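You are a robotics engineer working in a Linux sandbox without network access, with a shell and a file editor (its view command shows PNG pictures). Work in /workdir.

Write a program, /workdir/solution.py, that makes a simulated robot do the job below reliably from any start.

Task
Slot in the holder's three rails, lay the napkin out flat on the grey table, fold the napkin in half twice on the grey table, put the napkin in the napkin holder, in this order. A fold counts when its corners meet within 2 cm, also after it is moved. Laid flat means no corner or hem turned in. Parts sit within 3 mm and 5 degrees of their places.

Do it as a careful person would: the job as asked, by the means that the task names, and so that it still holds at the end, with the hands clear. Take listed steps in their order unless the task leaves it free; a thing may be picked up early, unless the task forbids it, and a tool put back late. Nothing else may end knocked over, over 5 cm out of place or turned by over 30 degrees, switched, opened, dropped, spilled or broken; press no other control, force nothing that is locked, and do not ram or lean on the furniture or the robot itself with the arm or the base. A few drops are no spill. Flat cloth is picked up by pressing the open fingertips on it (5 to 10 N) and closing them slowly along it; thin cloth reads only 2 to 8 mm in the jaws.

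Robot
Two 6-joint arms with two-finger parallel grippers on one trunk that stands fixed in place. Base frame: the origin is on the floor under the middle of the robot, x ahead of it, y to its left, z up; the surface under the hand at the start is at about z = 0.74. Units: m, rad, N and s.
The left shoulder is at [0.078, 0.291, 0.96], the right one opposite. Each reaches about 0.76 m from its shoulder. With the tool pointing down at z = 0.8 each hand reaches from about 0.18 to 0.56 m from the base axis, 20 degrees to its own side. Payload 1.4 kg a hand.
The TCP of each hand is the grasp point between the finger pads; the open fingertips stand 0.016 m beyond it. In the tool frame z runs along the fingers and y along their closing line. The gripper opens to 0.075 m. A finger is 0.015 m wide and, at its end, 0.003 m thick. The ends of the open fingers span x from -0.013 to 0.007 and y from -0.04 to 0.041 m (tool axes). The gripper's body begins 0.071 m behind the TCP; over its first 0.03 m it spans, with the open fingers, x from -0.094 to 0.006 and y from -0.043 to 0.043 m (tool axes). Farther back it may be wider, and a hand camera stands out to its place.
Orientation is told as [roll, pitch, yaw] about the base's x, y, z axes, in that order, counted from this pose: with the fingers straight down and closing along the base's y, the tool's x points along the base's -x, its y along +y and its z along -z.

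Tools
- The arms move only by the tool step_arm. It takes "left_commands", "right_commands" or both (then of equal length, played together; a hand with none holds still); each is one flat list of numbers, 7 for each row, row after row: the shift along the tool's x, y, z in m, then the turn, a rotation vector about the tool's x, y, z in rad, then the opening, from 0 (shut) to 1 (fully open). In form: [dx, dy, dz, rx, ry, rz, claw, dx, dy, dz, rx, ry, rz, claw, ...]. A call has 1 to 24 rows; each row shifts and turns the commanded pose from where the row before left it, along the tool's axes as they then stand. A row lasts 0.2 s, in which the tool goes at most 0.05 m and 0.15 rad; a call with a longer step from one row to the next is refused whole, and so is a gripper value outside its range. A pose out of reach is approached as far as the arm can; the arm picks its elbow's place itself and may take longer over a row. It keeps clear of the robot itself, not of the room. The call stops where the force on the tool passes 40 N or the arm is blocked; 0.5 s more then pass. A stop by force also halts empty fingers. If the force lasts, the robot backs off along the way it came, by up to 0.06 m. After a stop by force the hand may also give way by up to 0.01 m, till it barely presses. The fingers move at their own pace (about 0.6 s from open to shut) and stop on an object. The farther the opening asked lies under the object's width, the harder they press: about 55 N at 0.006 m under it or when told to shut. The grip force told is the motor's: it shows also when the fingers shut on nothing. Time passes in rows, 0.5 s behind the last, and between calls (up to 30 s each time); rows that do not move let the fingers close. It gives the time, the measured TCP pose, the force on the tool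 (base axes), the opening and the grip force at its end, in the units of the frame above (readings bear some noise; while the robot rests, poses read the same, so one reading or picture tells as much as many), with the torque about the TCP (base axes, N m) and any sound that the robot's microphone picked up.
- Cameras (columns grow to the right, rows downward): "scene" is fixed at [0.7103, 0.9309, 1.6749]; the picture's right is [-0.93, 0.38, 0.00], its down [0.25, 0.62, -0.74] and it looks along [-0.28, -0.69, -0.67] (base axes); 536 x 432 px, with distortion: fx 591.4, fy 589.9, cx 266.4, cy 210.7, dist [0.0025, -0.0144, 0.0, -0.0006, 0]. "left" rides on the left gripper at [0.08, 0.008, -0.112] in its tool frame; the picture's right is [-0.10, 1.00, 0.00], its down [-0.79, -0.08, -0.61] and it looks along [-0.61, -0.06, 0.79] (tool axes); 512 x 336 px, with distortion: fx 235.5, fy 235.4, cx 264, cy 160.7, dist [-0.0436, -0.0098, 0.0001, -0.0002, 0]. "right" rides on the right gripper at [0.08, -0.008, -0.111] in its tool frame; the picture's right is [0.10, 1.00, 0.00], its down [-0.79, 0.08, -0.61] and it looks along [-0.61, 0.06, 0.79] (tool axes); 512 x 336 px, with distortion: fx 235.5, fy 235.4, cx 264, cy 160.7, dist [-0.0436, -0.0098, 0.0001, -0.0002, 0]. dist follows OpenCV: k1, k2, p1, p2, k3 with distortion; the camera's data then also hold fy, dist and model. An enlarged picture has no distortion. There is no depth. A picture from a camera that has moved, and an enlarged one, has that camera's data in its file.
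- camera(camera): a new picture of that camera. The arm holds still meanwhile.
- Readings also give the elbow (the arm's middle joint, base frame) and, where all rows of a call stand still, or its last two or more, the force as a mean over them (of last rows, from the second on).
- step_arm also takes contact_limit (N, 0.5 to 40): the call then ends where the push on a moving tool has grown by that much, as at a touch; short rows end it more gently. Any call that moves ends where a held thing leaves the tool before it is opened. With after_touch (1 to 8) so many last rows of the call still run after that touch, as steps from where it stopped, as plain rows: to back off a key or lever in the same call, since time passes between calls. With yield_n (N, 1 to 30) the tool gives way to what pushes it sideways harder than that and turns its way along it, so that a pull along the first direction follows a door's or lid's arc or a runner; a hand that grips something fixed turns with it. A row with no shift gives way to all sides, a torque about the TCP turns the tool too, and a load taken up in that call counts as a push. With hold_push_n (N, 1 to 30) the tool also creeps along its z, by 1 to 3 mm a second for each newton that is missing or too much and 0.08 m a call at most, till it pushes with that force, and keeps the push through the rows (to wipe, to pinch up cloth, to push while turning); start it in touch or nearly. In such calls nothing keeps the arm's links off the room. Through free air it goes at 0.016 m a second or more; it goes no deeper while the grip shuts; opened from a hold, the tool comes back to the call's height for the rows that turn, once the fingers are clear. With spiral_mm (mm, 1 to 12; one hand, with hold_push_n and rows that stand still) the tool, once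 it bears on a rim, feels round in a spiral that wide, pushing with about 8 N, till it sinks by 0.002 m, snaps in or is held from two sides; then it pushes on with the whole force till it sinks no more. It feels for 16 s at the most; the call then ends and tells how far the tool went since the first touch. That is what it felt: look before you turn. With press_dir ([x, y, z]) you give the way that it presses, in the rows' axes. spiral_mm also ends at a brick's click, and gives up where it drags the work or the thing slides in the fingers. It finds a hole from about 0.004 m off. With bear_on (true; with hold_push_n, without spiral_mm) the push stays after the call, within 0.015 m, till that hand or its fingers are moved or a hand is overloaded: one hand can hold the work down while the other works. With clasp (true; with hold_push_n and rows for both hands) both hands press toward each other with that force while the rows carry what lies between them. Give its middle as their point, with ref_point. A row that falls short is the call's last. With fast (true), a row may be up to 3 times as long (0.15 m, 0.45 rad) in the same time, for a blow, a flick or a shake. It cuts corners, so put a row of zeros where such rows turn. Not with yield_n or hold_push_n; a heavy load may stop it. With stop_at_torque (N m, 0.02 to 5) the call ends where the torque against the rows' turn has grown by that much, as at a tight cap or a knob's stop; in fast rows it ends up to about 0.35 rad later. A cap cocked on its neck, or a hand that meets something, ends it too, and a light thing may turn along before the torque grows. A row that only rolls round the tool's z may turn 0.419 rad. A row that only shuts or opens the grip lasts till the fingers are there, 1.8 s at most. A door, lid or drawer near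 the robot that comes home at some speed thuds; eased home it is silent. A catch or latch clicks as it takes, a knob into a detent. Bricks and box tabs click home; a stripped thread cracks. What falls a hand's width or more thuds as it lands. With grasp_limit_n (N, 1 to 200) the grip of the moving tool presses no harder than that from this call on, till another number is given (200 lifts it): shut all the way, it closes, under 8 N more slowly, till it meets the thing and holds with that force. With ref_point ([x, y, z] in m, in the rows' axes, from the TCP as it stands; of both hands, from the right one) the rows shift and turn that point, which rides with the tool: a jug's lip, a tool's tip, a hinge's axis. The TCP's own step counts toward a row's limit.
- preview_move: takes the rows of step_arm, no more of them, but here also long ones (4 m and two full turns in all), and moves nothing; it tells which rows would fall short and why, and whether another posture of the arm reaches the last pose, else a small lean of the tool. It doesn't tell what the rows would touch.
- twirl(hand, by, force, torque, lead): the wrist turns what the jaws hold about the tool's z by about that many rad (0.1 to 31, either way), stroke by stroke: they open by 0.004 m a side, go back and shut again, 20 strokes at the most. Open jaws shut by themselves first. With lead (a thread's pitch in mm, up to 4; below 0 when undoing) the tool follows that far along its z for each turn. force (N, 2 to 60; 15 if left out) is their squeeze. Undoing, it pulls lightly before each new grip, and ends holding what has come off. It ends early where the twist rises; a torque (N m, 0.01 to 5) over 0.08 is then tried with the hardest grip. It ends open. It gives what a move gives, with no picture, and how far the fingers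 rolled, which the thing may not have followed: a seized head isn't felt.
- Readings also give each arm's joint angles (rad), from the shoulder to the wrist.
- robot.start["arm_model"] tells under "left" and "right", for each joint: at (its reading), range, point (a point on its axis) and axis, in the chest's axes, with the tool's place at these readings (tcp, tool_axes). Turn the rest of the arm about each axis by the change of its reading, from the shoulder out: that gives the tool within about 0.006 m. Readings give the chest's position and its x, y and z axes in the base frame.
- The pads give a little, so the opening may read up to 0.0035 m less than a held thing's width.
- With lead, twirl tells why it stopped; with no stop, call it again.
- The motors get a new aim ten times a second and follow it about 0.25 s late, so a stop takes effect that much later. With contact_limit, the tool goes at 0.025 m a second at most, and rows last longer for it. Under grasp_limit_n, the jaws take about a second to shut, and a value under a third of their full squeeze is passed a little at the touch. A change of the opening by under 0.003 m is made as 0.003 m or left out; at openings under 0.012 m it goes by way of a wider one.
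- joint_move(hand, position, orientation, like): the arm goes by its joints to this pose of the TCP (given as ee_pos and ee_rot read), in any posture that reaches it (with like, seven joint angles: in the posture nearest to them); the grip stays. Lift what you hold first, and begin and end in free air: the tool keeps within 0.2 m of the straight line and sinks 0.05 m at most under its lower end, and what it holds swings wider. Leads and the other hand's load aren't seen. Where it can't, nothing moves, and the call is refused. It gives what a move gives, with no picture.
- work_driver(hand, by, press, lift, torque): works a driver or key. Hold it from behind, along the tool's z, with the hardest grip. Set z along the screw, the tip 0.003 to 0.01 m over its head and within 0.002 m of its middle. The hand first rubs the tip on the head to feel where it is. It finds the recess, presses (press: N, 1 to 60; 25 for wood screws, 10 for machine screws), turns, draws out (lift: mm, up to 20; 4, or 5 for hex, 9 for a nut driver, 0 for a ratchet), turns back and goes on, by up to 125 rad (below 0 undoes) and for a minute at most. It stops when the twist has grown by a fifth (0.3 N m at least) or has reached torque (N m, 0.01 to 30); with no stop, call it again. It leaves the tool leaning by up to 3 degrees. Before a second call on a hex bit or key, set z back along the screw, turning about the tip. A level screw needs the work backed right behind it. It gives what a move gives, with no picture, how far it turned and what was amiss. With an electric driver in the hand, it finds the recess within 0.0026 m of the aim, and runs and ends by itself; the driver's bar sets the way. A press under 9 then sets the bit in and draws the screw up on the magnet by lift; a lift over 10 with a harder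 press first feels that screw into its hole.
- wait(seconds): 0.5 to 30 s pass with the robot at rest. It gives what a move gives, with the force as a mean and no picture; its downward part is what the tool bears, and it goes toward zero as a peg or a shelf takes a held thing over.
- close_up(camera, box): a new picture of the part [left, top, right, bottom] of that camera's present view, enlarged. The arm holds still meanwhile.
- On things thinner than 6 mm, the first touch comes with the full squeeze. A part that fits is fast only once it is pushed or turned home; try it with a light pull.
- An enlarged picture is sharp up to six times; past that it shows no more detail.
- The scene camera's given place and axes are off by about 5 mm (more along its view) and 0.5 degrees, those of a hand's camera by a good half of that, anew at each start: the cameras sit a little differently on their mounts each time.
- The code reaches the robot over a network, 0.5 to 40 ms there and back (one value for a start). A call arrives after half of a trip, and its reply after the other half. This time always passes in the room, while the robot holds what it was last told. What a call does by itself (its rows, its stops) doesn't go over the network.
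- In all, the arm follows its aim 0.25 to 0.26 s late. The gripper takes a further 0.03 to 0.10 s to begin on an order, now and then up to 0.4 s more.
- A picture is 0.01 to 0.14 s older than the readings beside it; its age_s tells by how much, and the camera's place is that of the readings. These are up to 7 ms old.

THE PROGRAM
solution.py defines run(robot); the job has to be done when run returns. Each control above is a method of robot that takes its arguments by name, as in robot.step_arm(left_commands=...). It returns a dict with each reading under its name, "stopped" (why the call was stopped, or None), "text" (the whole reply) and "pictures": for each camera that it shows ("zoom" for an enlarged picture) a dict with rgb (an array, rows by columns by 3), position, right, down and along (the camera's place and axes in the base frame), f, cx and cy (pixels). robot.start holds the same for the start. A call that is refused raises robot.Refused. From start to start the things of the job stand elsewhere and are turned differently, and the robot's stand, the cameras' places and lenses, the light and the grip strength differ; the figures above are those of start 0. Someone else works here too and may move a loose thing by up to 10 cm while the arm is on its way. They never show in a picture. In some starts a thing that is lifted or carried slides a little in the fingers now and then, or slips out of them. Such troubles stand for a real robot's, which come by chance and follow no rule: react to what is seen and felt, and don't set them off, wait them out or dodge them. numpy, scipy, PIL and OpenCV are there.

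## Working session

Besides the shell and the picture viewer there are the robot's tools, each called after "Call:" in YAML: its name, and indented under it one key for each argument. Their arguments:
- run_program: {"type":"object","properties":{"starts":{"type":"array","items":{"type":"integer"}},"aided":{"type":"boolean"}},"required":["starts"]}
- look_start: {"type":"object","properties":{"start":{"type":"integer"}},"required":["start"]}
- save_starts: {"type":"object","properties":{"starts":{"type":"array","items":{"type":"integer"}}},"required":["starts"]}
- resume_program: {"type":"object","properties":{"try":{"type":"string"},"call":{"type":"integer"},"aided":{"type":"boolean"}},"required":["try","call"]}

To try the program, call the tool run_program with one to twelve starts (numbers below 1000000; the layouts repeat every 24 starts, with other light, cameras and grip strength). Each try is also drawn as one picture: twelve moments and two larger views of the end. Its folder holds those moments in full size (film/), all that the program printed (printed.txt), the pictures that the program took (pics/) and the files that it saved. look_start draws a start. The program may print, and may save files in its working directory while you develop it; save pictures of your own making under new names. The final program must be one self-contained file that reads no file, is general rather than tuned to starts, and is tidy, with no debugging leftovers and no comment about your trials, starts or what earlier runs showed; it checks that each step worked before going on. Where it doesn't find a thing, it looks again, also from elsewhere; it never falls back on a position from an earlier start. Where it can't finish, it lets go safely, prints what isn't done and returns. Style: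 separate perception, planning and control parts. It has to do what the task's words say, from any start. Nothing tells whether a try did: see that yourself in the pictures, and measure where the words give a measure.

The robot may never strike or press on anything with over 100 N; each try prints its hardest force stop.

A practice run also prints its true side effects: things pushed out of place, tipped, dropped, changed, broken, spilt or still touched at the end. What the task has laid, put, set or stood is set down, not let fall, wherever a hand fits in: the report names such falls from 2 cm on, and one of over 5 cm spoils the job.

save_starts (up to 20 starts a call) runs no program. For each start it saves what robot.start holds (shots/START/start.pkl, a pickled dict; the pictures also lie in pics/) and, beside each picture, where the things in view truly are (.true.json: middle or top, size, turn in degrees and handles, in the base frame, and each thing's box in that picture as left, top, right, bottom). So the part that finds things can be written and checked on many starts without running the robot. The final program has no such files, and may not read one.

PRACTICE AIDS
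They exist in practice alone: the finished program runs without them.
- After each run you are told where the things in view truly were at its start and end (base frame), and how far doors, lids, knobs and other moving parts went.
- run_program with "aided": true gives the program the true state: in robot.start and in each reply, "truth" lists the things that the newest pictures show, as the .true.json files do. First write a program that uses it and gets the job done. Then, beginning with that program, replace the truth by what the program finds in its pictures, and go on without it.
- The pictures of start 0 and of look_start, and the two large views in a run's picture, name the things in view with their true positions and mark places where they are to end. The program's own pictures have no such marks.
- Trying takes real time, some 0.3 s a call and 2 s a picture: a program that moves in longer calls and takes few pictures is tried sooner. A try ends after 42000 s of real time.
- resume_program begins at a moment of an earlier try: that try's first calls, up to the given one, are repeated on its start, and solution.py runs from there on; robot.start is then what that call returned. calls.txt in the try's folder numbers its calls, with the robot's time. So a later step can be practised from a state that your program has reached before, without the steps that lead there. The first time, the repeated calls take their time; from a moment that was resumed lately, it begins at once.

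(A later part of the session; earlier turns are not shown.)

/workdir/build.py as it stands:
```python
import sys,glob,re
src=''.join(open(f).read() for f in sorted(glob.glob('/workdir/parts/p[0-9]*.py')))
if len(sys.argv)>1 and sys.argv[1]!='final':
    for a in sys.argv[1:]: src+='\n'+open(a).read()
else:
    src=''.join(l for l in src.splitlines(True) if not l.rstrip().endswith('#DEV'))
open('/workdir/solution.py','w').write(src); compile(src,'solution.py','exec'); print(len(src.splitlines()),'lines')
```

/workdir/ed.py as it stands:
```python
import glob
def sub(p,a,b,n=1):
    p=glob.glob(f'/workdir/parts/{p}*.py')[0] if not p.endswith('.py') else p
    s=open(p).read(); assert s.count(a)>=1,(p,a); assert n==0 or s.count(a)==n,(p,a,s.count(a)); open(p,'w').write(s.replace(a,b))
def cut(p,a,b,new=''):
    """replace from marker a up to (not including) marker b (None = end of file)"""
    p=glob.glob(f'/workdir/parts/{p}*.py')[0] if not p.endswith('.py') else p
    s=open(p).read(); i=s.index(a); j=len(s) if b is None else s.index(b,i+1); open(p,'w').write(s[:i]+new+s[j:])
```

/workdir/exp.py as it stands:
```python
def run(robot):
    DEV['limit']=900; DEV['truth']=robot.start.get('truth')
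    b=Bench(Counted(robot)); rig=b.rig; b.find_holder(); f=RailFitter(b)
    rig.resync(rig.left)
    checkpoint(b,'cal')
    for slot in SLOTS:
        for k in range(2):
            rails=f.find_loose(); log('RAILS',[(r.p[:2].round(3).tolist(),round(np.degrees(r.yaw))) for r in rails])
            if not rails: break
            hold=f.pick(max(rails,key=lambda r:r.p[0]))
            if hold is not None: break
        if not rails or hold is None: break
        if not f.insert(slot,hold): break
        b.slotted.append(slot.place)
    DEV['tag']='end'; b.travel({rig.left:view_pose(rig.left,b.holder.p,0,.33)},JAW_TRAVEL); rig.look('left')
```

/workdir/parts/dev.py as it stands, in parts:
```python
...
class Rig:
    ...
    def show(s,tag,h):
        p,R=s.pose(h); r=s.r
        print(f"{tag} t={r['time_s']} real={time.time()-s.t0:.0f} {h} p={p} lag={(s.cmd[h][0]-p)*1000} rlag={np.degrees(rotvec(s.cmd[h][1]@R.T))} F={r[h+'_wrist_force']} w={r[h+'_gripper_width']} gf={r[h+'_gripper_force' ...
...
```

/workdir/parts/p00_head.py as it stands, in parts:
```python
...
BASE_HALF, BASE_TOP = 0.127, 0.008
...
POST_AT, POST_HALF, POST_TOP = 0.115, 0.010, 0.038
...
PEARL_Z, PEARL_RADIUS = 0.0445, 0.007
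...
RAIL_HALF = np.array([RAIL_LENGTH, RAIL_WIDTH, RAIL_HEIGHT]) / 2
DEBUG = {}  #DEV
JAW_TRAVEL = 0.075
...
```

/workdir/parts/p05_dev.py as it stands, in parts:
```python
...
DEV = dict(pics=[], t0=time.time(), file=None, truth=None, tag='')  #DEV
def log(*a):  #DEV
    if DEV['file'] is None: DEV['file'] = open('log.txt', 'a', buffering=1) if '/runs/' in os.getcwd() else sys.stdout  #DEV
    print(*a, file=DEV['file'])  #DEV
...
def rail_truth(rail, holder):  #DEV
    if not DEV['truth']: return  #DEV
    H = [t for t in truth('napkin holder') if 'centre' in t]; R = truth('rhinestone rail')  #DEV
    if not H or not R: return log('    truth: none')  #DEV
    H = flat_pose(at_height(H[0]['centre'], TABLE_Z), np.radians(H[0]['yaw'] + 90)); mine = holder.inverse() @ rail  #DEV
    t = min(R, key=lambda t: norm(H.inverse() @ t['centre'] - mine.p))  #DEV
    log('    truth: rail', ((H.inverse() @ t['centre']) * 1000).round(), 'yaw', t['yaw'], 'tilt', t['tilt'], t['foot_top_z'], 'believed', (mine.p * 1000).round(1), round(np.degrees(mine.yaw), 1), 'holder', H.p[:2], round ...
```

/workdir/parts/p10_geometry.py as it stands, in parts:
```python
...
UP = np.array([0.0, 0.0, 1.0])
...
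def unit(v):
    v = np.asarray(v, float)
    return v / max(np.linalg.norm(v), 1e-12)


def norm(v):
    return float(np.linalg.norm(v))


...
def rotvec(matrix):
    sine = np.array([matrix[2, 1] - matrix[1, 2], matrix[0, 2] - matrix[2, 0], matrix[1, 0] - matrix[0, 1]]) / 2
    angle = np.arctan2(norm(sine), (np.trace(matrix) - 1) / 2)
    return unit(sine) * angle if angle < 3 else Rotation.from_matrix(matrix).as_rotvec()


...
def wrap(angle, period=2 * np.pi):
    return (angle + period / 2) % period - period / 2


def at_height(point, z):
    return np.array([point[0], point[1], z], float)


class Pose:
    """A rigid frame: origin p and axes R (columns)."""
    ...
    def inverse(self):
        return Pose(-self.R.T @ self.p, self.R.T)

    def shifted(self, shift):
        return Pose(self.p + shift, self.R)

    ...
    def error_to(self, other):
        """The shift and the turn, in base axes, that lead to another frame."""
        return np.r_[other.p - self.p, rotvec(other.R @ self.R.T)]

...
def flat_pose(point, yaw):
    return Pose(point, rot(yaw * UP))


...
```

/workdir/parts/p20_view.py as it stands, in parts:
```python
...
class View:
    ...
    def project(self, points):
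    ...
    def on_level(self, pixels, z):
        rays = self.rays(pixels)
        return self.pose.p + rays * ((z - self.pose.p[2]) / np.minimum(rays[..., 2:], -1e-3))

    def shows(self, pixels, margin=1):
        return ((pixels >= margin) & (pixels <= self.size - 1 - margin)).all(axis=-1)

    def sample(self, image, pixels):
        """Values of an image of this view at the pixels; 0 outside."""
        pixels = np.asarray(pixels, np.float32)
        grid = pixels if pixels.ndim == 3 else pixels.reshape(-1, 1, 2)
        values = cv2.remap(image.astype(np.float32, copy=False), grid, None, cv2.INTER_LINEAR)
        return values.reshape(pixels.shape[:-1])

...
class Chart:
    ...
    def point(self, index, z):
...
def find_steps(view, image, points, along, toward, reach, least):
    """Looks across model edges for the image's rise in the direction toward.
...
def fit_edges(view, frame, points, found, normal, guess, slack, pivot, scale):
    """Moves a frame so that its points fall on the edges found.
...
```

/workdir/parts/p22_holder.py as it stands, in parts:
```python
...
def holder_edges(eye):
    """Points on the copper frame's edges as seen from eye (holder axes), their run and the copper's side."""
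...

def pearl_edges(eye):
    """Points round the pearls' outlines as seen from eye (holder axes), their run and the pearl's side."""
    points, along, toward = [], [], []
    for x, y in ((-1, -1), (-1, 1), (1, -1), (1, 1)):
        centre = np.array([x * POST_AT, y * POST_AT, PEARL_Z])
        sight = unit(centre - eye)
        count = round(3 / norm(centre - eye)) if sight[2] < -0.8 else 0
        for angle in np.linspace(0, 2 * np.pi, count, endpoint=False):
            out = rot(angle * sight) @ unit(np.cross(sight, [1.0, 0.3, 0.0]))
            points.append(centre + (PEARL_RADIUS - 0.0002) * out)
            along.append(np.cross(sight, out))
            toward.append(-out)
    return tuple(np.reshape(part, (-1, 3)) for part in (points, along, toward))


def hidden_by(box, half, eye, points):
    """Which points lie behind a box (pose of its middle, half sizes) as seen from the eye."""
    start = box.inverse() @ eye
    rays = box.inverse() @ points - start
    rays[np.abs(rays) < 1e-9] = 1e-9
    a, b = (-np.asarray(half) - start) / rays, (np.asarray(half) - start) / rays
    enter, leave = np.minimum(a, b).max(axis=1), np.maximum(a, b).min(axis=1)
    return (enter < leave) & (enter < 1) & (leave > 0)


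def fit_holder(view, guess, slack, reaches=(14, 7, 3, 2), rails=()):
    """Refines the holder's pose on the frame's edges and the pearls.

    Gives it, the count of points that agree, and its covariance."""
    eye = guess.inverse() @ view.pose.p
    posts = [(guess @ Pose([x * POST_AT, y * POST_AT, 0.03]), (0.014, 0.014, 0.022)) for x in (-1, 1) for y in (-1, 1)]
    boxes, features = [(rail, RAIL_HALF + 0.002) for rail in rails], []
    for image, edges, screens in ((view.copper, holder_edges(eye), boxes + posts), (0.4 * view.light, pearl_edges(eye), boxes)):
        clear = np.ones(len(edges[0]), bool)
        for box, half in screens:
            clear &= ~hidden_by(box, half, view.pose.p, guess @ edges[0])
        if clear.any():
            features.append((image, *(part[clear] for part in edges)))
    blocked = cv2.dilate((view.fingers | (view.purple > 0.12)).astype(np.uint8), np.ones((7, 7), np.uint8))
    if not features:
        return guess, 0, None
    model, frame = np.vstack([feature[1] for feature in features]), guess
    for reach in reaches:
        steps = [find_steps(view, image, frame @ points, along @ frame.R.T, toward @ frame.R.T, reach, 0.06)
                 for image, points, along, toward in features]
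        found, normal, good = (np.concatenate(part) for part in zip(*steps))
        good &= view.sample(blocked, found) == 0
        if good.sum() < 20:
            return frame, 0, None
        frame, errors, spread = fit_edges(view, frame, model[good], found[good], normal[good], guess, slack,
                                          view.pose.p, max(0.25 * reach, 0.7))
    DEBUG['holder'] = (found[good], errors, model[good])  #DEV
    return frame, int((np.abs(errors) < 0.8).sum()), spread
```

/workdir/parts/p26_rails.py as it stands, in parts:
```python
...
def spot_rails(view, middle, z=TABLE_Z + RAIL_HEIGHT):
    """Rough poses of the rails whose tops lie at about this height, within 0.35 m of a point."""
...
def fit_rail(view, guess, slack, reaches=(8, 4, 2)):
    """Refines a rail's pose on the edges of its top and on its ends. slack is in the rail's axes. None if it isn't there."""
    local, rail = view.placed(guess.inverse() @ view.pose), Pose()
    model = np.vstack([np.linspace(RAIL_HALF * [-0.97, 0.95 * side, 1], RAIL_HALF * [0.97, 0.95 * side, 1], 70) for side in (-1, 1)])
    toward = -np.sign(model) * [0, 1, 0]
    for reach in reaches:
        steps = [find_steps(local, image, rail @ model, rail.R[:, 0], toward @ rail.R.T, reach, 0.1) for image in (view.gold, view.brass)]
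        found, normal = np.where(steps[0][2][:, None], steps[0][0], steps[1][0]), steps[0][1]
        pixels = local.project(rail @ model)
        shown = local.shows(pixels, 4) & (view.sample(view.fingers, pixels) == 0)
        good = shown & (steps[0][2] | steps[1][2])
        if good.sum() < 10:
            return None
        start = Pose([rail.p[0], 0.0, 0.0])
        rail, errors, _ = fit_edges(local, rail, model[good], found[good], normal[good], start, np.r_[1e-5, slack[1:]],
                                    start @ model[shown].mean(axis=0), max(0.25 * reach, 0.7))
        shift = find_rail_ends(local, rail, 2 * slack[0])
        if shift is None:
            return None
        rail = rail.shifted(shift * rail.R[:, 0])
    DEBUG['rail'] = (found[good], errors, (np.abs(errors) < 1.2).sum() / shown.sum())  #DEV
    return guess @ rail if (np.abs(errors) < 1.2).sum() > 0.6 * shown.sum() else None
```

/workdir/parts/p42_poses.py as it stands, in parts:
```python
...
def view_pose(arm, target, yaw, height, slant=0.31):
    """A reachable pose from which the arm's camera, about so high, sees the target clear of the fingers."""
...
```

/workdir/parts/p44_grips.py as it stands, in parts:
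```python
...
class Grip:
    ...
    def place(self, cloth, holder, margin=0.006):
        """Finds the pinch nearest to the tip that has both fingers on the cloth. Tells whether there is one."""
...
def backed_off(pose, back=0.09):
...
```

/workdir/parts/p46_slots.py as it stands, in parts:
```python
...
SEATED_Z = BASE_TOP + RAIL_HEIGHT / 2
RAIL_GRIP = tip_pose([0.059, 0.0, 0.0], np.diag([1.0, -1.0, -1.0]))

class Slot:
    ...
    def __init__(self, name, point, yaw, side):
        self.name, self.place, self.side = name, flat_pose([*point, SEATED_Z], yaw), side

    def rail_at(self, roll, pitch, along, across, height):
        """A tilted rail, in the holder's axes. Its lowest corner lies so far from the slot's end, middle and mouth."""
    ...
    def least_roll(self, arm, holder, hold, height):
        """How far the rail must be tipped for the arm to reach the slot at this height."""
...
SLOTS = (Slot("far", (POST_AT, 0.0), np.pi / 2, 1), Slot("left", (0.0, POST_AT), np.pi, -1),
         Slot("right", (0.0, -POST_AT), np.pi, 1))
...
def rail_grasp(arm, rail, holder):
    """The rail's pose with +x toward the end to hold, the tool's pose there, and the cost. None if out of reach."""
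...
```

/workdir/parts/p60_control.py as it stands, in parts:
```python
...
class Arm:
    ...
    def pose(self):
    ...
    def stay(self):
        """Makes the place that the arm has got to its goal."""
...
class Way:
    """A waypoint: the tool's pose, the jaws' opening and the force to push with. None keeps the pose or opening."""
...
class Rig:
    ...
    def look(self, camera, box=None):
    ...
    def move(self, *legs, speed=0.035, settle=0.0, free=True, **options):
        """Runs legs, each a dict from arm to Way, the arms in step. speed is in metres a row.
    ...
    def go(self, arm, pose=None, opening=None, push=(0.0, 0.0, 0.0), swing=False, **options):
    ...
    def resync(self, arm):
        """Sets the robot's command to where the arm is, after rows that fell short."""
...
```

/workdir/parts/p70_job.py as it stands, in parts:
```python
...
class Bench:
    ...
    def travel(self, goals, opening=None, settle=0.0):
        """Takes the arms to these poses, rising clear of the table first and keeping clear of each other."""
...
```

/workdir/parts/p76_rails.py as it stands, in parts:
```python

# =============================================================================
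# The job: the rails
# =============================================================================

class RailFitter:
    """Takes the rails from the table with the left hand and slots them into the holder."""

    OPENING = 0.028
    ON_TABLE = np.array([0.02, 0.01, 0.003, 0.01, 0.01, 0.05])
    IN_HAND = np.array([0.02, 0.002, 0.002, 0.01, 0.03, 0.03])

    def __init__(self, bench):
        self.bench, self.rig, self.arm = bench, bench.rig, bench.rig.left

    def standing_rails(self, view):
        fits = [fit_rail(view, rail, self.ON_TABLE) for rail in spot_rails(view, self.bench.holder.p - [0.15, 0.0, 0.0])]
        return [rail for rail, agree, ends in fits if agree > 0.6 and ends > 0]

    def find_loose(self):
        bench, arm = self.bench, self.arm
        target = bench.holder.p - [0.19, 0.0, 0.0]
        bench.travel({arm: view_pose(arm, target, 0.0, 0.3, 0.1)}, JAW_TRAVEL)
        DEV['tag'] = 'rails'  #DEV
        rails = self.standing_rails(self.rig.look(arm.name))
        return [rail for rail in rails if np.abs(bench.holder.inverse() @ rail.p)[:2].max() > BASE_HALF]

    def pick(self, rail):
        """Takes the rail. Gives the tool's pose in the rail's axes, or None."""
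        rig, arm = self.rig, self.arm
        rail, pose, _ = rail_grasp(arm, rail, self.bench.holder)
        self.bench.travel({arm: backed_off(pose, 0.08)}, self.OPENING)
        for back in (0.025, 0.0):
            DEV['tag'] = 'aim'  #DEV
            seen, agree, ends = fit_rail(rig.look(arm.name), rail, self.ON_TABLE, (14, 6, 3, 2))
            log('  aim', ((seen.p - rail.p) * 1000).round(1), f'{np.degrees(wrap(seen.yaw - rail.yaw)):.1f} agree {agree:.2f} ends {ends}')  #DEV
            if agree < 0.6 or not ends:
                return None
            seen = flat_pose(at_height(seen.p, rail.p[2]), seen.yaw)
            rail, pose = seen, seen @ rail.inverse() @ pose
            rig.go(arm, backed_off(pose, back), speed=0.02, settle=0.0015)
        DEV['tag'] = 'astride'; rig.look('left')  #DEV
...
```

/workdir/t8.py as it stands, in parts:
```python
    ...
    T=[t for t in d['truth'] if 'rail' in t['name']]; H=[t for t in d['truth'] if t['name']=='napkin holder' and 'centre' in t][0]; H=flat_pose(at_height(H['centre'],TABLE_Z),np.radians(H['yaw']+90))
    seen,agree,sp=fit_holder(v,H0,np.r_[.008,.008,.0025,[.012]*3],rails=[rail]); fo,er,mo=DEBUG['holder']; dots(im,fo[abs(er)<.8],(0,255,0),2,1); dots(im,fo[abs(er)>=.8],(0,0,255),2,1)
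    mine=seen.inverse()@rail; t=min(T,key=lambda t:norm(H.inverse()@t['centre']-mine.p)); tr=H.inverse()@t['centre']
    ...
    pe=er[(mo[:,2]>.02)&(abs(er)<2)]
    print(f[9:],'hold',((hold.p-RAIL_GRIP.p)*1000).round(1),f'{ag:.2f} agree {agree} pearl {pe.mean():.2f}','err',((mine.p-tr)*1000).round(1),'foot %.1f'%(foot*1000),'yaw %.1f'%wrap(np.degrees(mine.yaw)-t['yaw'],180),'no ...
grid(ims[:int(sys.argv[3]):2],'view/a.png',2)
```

View /workdir/view/a.png

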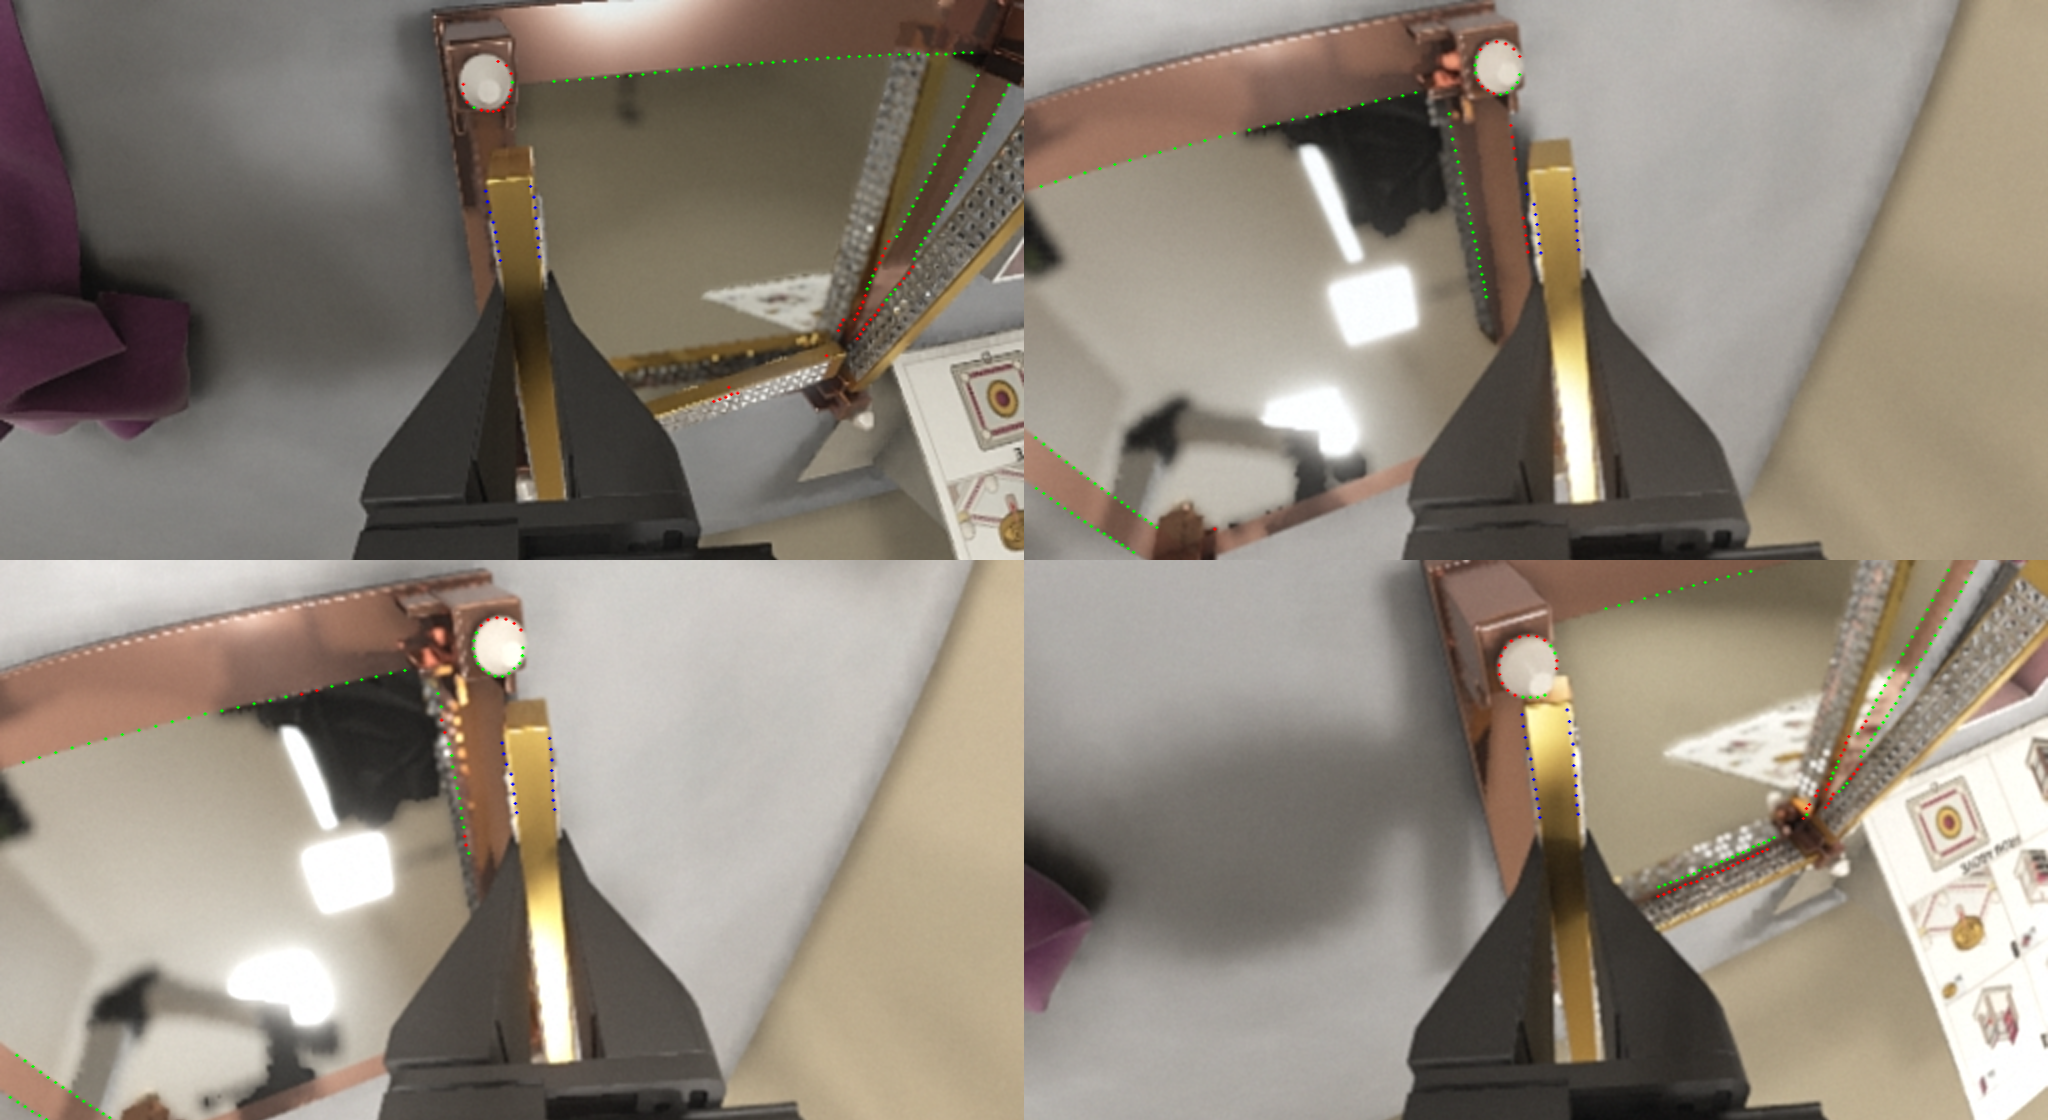

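```bash
cd /workdir && python3 - <<'E'
from ed import *
cut('p22','def pearl_edges','def hidden_by')
cut('p22','def fit_holder',None,'''def find_pearl(view, centre, reach):
    """The pixel of the white pearl whose middle should lie within reach of this point. None if it doesn't show."""
    sight = unit(centre - view.pose.p)
    one = unit(np.cross(sight, view.pose.R[:, 0]))
    cell, half = 0.0004, int((reach + 0.011) / 0.0004)
    grid = cell * (np.moveaxis(np.indices((2 * half + 1,) * 2), 0, -1) - half)
    points = centre + grid @ [one, np.cross(sight, one)]
    pixels = view.project(points)
    white = view.sample(view.light - 2 * np.abs(view.red - 0.03) - 2 * np.maximum(view.gold - 0.15, 0), pixels)
    radius = np.linalg.norm(grid, axis=-1)[half - 26:half + 27, half - 26:half + 27]
    inside, around = (radius < PEARL_RADIUS - 0.0003), (radius > PEARL_RADIUS) & (radius < PEARL_RADIUS + 0.0018)
    mean, square = (cv2.filter2D(image, -1, (inside / inside.sum()).astype(np.float32)) for image in (white, white ** 2))
    score = mean - np.sqrt(np.maximum(square - mean ** 2, 0)) - cv2.filter2D(white, -1, (around / around.sum()).astype(np.float32))
    score[(np.linalg.norm(grid, axis=-1) > reach) | ~view.shows(pixels, 12)] = -1
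    best = np.unravel_index(score.argmax(), score.shape)
    DEBUG['pearl'] = score[best]  #DEV
    return pixels[best] if score[best] > 0.2 else None


def fit_holder(view, guess, slack, reaches=(14, 7, 3, 2), rails=(), pearl=None):
    """Refines the holder's pose on the frame's edges, and on one pearl (holder axes) if that is given.

    Gives it, the count of points that agree, and its covariance."""
    points, along, toward = holder_edges(guess.inverse() @ view.pose.p)
    clear = np.ones(len(points), bool)
    for x, y in ((-1, -1), (-1, 1), (1, -1), (1, 1)):
        post = guess @ Pose([x * POST_AT, y * POST_AT, 0.03])
        clear &= ~hidden_by(post, (0.014, 0.014, 0.022), view.pose.p, guess @ points)
    for rail in rails:
        clear &= ~hidden_by(rail, RAIL_HALF + 0.002, view.pose.p, guess @ points)
    points, along, toward = points[clear], along[clear], toward[clear]
    blocked = cv2.dilate((view.fingers | (view.purple > 0.12)).astype(np.uint8), np.ones((7, 7), np.uint8))
    copper, frame, anchor = view.copper, guess, (np.zeros((0, 3)), np.zeros((0, 2)), np.zeros((0, 2)))
    if pearl is not None:
        pixel = find_pearl(view, guess @ pearl, 0.018)
        if pixel is None:
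            return guess, 0, None
        frame = guess.shifted(view.on_level(pixel, (guess @ pearl)[2]) - guess @ pearl)
        anchor = (np.tile(pearl, (120, 1)), np.tile(pixel, (120, 1)), np.tile(np.eye(2), (60, 1)))
    for reach in reaches:
        found, normal, good = find_steps(view, copper, frame @ points, along @ frame.R.T, toward @ frame.R.T,
                                         reach, 0.06)
        good &= view.sample(blocked, found) == 0
        if good.sum() < 15:
            return frame, 0, None
        rows = [np.vstack(parts) for parts in zip((points[good], found[good], normal[good]), anchor)]
        frame, errors, spread = fit_edges(view, frame, *rows, guess, slack, view.pose.p, max(0.25 * reach, 0.7))
    DEBUG['holder'] = (rows[1], errors, rows[0])  #DEV
    return frame, int((np.abs(errors[:good.sum()]) < 0.8).sum()), spread
''')
sub('p26','''    return guess @ rail if (np.abs(errors) < 1.2).sum() > 0.6 * shown.sum() else None''','''    return guess @ rail if (np.abs(errors) < 1.8).sum() > 0.55 * shown.sum() else None''')
sub('p26','0.95 * side','0.92 * side',2)
sub('/workdir/t8.py',"seen,agree,sp=fit_holder(v,H0,np.r_[.008,.008,.0025,[.012]*3],rails=[rail]);","slot=min(SLOTS,key=lambda s:norm((H0@s.place).p-rail.p)); pearl=slot.place@[POST_AT,0,PEARL_Z-SEATED_Z]; seen,agree,sp=fit_holder(v,H0,np.r_[.008,.008,.002,[.008]*2,.015],(7,4,2),rails=[rail],pearl=pearl);")
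sub('/workdir/t8.py',"pearl {pe.mean():.2f}","pearl {DEBUG[\"pearl\"]:.2f}")
E
python3 t8.py '022_*' over,post 12
```

```text
start24/rec/018.pkl hold [0.9 0.3 0.3] 0.94 agree 71 pearl 0.88 err [-0.   0.3  2.6] foot 3.1 yaw -0.2 noview [ 0.8 -1.8  2.2] rot [-0.5  0.2  0.3]
start24/rec/019.pkl hold [0.6 0.4 0.5] 1.00 agree 58 pearl 0.92 err [-1.   0.4  2.4] foot 1.6 yaw -0.5 noview [ 0.4 -1.3  2.9] rot [-0.5  0.2  0.5]
start24/rec/020.pkl hold [0.9 0.3 0.3] 0.94 agree 65 pearl 0.95 err [-0.3  0.3  2. ] foot 1.3 yaw -0.7 noview [0.3 0.3 1. ] rot [-0.3  0.1  0.5]
start24/rec/035.pkl hold [-3.3  0.2 -0.1] 1.00 agree 127 pearl 0.97 err [-0.2 -0.3  2.9] foot 1.9 yaw 0.3 noview [0.7 1.1 1.3] rot [ 0.1 -0.1  0.1]
start24/rec/036.pkl hold [-3.6  0.2 -0.2] 0.94 agree 120 pearl 1.01 err [-0.  -0.5  2.3] foot 2.2 yaw -0.5 noview [0.7 1.5 0.6] rot [-0.1 -0.1  0.4]
start24/rec/037.pkl hold [-3.3  0.2 -0.2] 0.94 agree 125 pearl 0.99 err [0.  0.3 2.5] foot 2.0 yaw -0.1 noview [-0.8  2.6 -0.1] rot [-0.   0.3  0.5]
start30/rec/018.pkl hold [-3.6  0.6 -0.4] 0.89 agree 70 pearl 0.97 err [ 1.8 -1.4 -0.8] foot -0.2 yaw 0.3 noview [ 3.5 -5.7 -1.3] rot [-0.2  0.2  0.3]
start30/rec/019.pkl hold [-3.9  0.6 -0.3] 1.00 agree 53 pearl 0.96 err [ 0.2 -1.2 -2. ] foot -0.7 yaw -0.2 noview [ 2.  -5.  -1.8] rot [-0.2  0.1  0.6]
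start30/rec/020.pkl hold [-3.9  0.6 -0.3] 1.00 agree 53 pearl 1.02 err [ 0.5 -1.  -1.5] foot -1.0 yaw -0.5 noview [ 2.7 -3.6 -1.6] rot [-0.1  0.1  0.7]
start30/rec/035.pkl hold [-3.9  0.7 -0.2] 1.00 agree 113 pearl 1.01 err [0.3 0.2 3. ] foot 2.1 yaw -0.8 noview [ 1.8 -0.7  1.8] rot [ 0.5 -0.1  0.6]
start30/rec/036.pkl hold [-3.9  0.7 -0.2] 1.00 agree 104 pearl 1.00 err [ 0.6 -0.4  1.7] foot 1.1 yaw -0.1 noview [ 1.3 -0.7  1. ] rot [ 0.4 -0.1  0.5]
start30/rec/037.pkl hold [-3.9  0.6 -0.2] 1.00 agree 100 pearl 1.05 err [ 0.7 -0.1  2.9] foot 0.5 yaw -0.1 noview [ 0.4 -0.7  1.4] rot [ 0.5 -0.   0.3]
start30/rec/054.pkl hold [ 0.3  0.4 -0.2] 0.94 agree 69 pearl 1.00 err [-0.3  1.1  1.4] foot -0.2 yaw -0.5 noview [-3.4 -1.1  4. ] rot [ 0.4 -0.5 -0.1]
start30/rec/055.pkl hold [ 0.3  0.4 -0.1] 0.88 agree 67 pearl 0.93 err [-1.7  3.  -0.8] foot -1.5 yaw -0.5 noview [-2.4 -1.4  3.4] rot [ 0.6 -0.6 -0.3]
start30/rec/056.pkl hold [-18.9   0.3   0.2] 0.66 agree 69 pearl 1.10 err [-18.5   0.4  -0.6] foot -1.4 yaw 0.7 noview [-23.1  -2.9   1.6] rot [ 0.3 -0.6 -0.6]
start45/rec/018.pkl hold [-0.6  0.3  0.4] 0.88 agree 68 pearl 0.86 err [-1.4  0.1  3.3] foot 3.9 yaw -0.1 noview [-1.7  3.   4.2] rot [ 0.  -0.1  0.7]
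start45/rec/019.pkl hold [-0.9  0.2  0.4] 0.88 agree 52 pearl 0.86 err [-1.1  1.6  4.1] foot 5.1 yaw -0.3 noview [-1.9  4.   4. ] rot [0.2 0.1 0.6]
start45/rec/020.pkl hold [-0.9  0.2  0.4] 0.88 agree 46 pearl 0.86 err [-1.6  1.5  3.9] foot 5.4 yaw -0.2 noview [-2.8  5.5  3.3] rot [0.1 0.  0.7]
start45/rec/035.pkl hold [-7.5  0.2 -0.1] 0.91 agree 109 pearl 0.87 err [0.7 0.1 1.8] foot 1.8 yaw -0.8 noview [-4.7  0.2 -0.1] rot [ 0.1 -0.3  0.2]
start45/rec/036.pkl hold [-7.5  0.2  0. ] 0.91 agree 111 pearl 0.93 err [ 0.7 -0.7  0.7] foot 1.2 yaw 0.0 noview [-5.4 -0.3 -0.8] rot [ 0.  -0.3  0.1]
start45/rec/037.pkl hold [-7.5  0.2 -0.2] 0.90 agree 112 pearl 0.94 err [ 0.6 -0.6  1.5] foot 1.3 yaw -0.3 noview [-7.2 -1.5 -1.4] rot [ 0.  -0.1  0.1]
start45/rec/054.pkl hold [-7.2 -0.2  0.3] 1.00 agree 0 pearl -0.05 err [1.9 4.4 4.4] foot 4.8 yaw 0.6 noview [1.9 4.4 4.4] rot [0. 0. 0.]
start45/rec/055.pkl hold [-8.1 -0.2  0.2] 0.82 agree 85 pearl 0.80 err [-2.5 -0.4  2.8] foot 3.3 yaw 0.3 noview [-0.5 -0.7  3.4] rot [ 1.1  0.3 -0.1]
start45/rec/056.pkl hold [-0.9 -0.2  0.1] 0.94 agree 78 pearl 0.82 err [ 5.1 -1.3  5.8] foot 5.7 yaw 0.6 noview [ 4.7 -4.1  3.9] rot [ 0.9  0.7 -0.4]
```

```bash
cd /workdir && python3 - <<'E'
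from ed import *
sub('p46','[0.059, 0.0, 0.0]','[0.063, 0.0, 0.0]')
sub('p46','''self.side = name, flat_pose([*point, SEATED_Z], yaw), side
''','''self.side = name, flat_pose([*point, SEATED_Z], yaw), side
        self.pearl = self.place @ [POST_AT, 0.0, PEARL_Z - SEATED_Z]
''')
open('parts/p76_rails.py','w').write('''

# =============================================================================
# The job: the rails
# =============================================================================

class RailFitter:
    """Takes the rails from the table with the left hand and slots them into the holder."""

    OPENING = 0.028
    ON_TABLE = np.array([0.015, 0.01, 0.002, 0.005, 0.005, 0.05])
    IN_HAND = np.array([0.008, 0.002, 0.001, 0.003, 0.005, 0.005])
    HOLDER_NEAR = np.array([0.008, 0.008, 0.002, 0.008, 0.008, 0.015])

    def __init__(self, bench):
        self.bench, self.rig, self.arm = bench, bench.rig, bench.rig.left

    def standing_rails(self, view):
        fits = [fit_rail(view, rail, self.ON_TABLE) for rail in spot_rails(view, self.bench.holder.p - [0.15, 0.0, 0.0])]
        return [rail for rail in fits if rail is not None]

    def find_loose(self):
        bench, arm = self.bench, self.arm
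        for shift in ((-0.2, 0.06, 0.0), (-0.2, -0.1, 0.0)):
            bench.travel({arm: view_pose(arm, bench.holder.p + shift, -np.pi / 2, 0.33, 0.45)}, JAW_TRAVEL)
            DEV['tag'] = 'rails'  #DEV
            rails = [rail for rail in self.standing_rails(self.rig.look(arm.name))
                     if np.abs(bench.holder.inverse() @ rail.p)[:2].max() > BASE_HALF]
            if rails:
                break
        return rails

    def pick(self, rail):
        """Takes the rail. Gives the tool's pose in the rail's axes, or None."""
        rig, arm = self.rig, self.arm
        rail, pose, _ = rail_grasp(arm, rail, self.bench.holder)
        self.bench.travel({arm: backed_off(pose, 0.08)}, self.OPENING)
        for back in (0.025, 0.0):
            DEV['tag'] = 'aim'  #DEV
            seen = fit_rail(rig.look(arm.name), rail, self.ON_TABLE, (14, 6, 3))
            if seen is None:
                log('  aim: none')  #DEV
                return None
            log('  aim', ((seen.p - rail.p) * 1000).round(1), f'{np.degrees(wrap(seen.yaw - rail.yaw)):.1f}')  #DEV
            seen = flat_pose(at_height(seen.p, rail.p[2]), seen.yaw)
            rail, pose = seen, seen @ rail.inverse() @ pose
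            rig.go(arm, backed_off(pose, back), speed=0.02, settle=0.0015)
        rig.move({arm: Way(opening=0.0)}, {arm: Way()})
        rig.move({arm: Way(arm.goal.shifted(0.015 * UP))}, {arm: Way(arm.goal.shifted(0.062 * UP))}, speed=0.02)
        DEV['tag'] = 'held'  #DEV
        return self.hold_in(rig.look(arm.name), RAIL_GRIP)

    def hold_in(self, view, hold):
        """The tool's pose in the axes of the rail that it holds, by a picture. None if it holds none."""
        arm = self.arm
        if arm.width < 0.007:
            log('  LOST', arm.width)  #DEV
            return None
        rail = fit_rail(view, arm.pose @ Pose([hold.p[0], *RAIL_GRIP.p[1:]], RAIL_GRIP.R).inverse(), self.IN_HAND)
        if rail is None: log('  hold: not seen')  #DEV
        hold = hold if rail is None else rail.inverse() @ arm.pose
        log('  hold', ((hold.p - RAIL_GRIP.p) * 1000).round(1), np.degrees(rotvec(hold.R @ RAIL_GRIP.R.T)).round(1), f'w {arm.width}')  #DEV
        return hold

    def holder_in(self, view, slot, hold):
        """The holder's pose in a picture from close over the slot, or None."""
        bench = self.bench
        rails = [self.arm.pose @ hold.inverse()] + [bench.holder @ place for place in bench.slotted]
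        seen, agree, _ = fit_holder(view, bench.holder, self.HOLDER_NEAR, (7, 4, 2), rails, slot.pearl)
        log('  holder', slot.name, f'agree {agree}', (bench.holder.error_to(seen) * 1000).round(1)); rail_truth(rails[0], seen)  #DEV
        return seen if agree >= 20 else None

    def insert(self, slot, hold):
        bench, rig, arm = self.bench, self.rig, self.arm
        holder = bench.holder
        roll = max(0.2, slot.least_roll(arm, holder, hold, 0.035))

        def way(*where, push=(0.0, 0.0, 0.0), opening=None):
            force = (holder @ slot.place).R @ (np.array(push) * [1, slot.side, 1])
            return {arm: Way(holder @ slot.rail_at(*where) @ hold, opening, force)}

        def state(tag):  #DEV
            DEV['tag'] = tag; v = rig.look('left'); h = self.holder_in(v, slot, hold) or holder; r = (h @ slot.place).inverse() @ arm.pose @ hold.inverse()  #DEV
            log('  STATE', slot.name, tag, (r.p * 1000).round(1), np.degrees(rotvec(r.R)).round(1), rig.reply['left_wrist_force'], arm.width)  #DEV

        rig.move(way(roll, 0.1, -0.002, -0.0015, 0.036), speed=0.03)
        for height in (0.018, 0.016):
            DEV['tag'] = 'over'  #DEV
            view = rig.look(arm.name)
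            hold = self.hold_in(view, hold)
            if hold is None:
                return False
            holder = self.holder_in(view, slot, hold) or holder
            rig.move(way(roll, 0.1, -0.003, -0.0015, height), speed=0.012, settle=0.001)
        rig.move(way(roll, 0.1, -0.003, -0.0015, -0.002), way(roll, 0.1, 0.002, -0.0015, -0.002, push=(1.5, 0, 0)), speed=0.006, free=False)
        state('post')  #DEV
        rig.move(way(roll, -0.005, 0.002, -0.0015, -0.004, push=(1.5, 0, -2)), speed=0.004, free=False)
        state('level')  #DEV
        rig.move(way(roll, -0.015, 0.0, 0.007, -0.006, push=(0, 1.5, -3)), speed=0.003, free=False)
        state('wedged')  #DEV
        last = slot.least_roll(arm, holder, hold, -0.01)
        if last < 0.05:
            rig.move(way(last, -0.01, 0.0, 0.006, -0.008, push=(0, 0, -4)), way(last, 0.0, 0.0, 0.006, -0.0195, push=(0, 0, -5)), speed=0.005, free=False)
            state('down')  #DEV
        arm.stay()
        rig.move({arm: Way(opening=0.019)}, {arm: Way()}, speed=0.008, free=False)
        state('open')  #DEV
        rig.move({arm: Way(backed_off(arm.goal, 0.02))}, {arm: Way(backed_off(arm.goal, 0.07))}, speed=0.02)
        state('clear')  #DEV
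        return True
''')
sub('/workdir/exp.py','''    rig.resync(rig.left)
''','')
E
python3 build.py exp.py
cat > rt.py <<'E'
import sys,glob,re
for d in sorted(glob.glob('runs/'+sys.argv[1])):
    print('==',d[5:]); last=''
    for l in open(d+'/log.txt'):
        if 'truth: rail' in l: last=re.sub(r'\s+',' ',l.split('truth: rail')[1].split('believed')[0])
        elif l.startswith('  STATE') and l.split()[2] in sys.argv[2].split(','): print(re.sub(r'\s+',' ',l.strip()[6:]),' TRUE',last)
        elif any(k in l for k in ('TEXT','LOST','not seen','none','UNREACHED','RESYNC','Traceback','RAIL ')): print(l.strip()[:170])
E
```

```text
1767 lines
```

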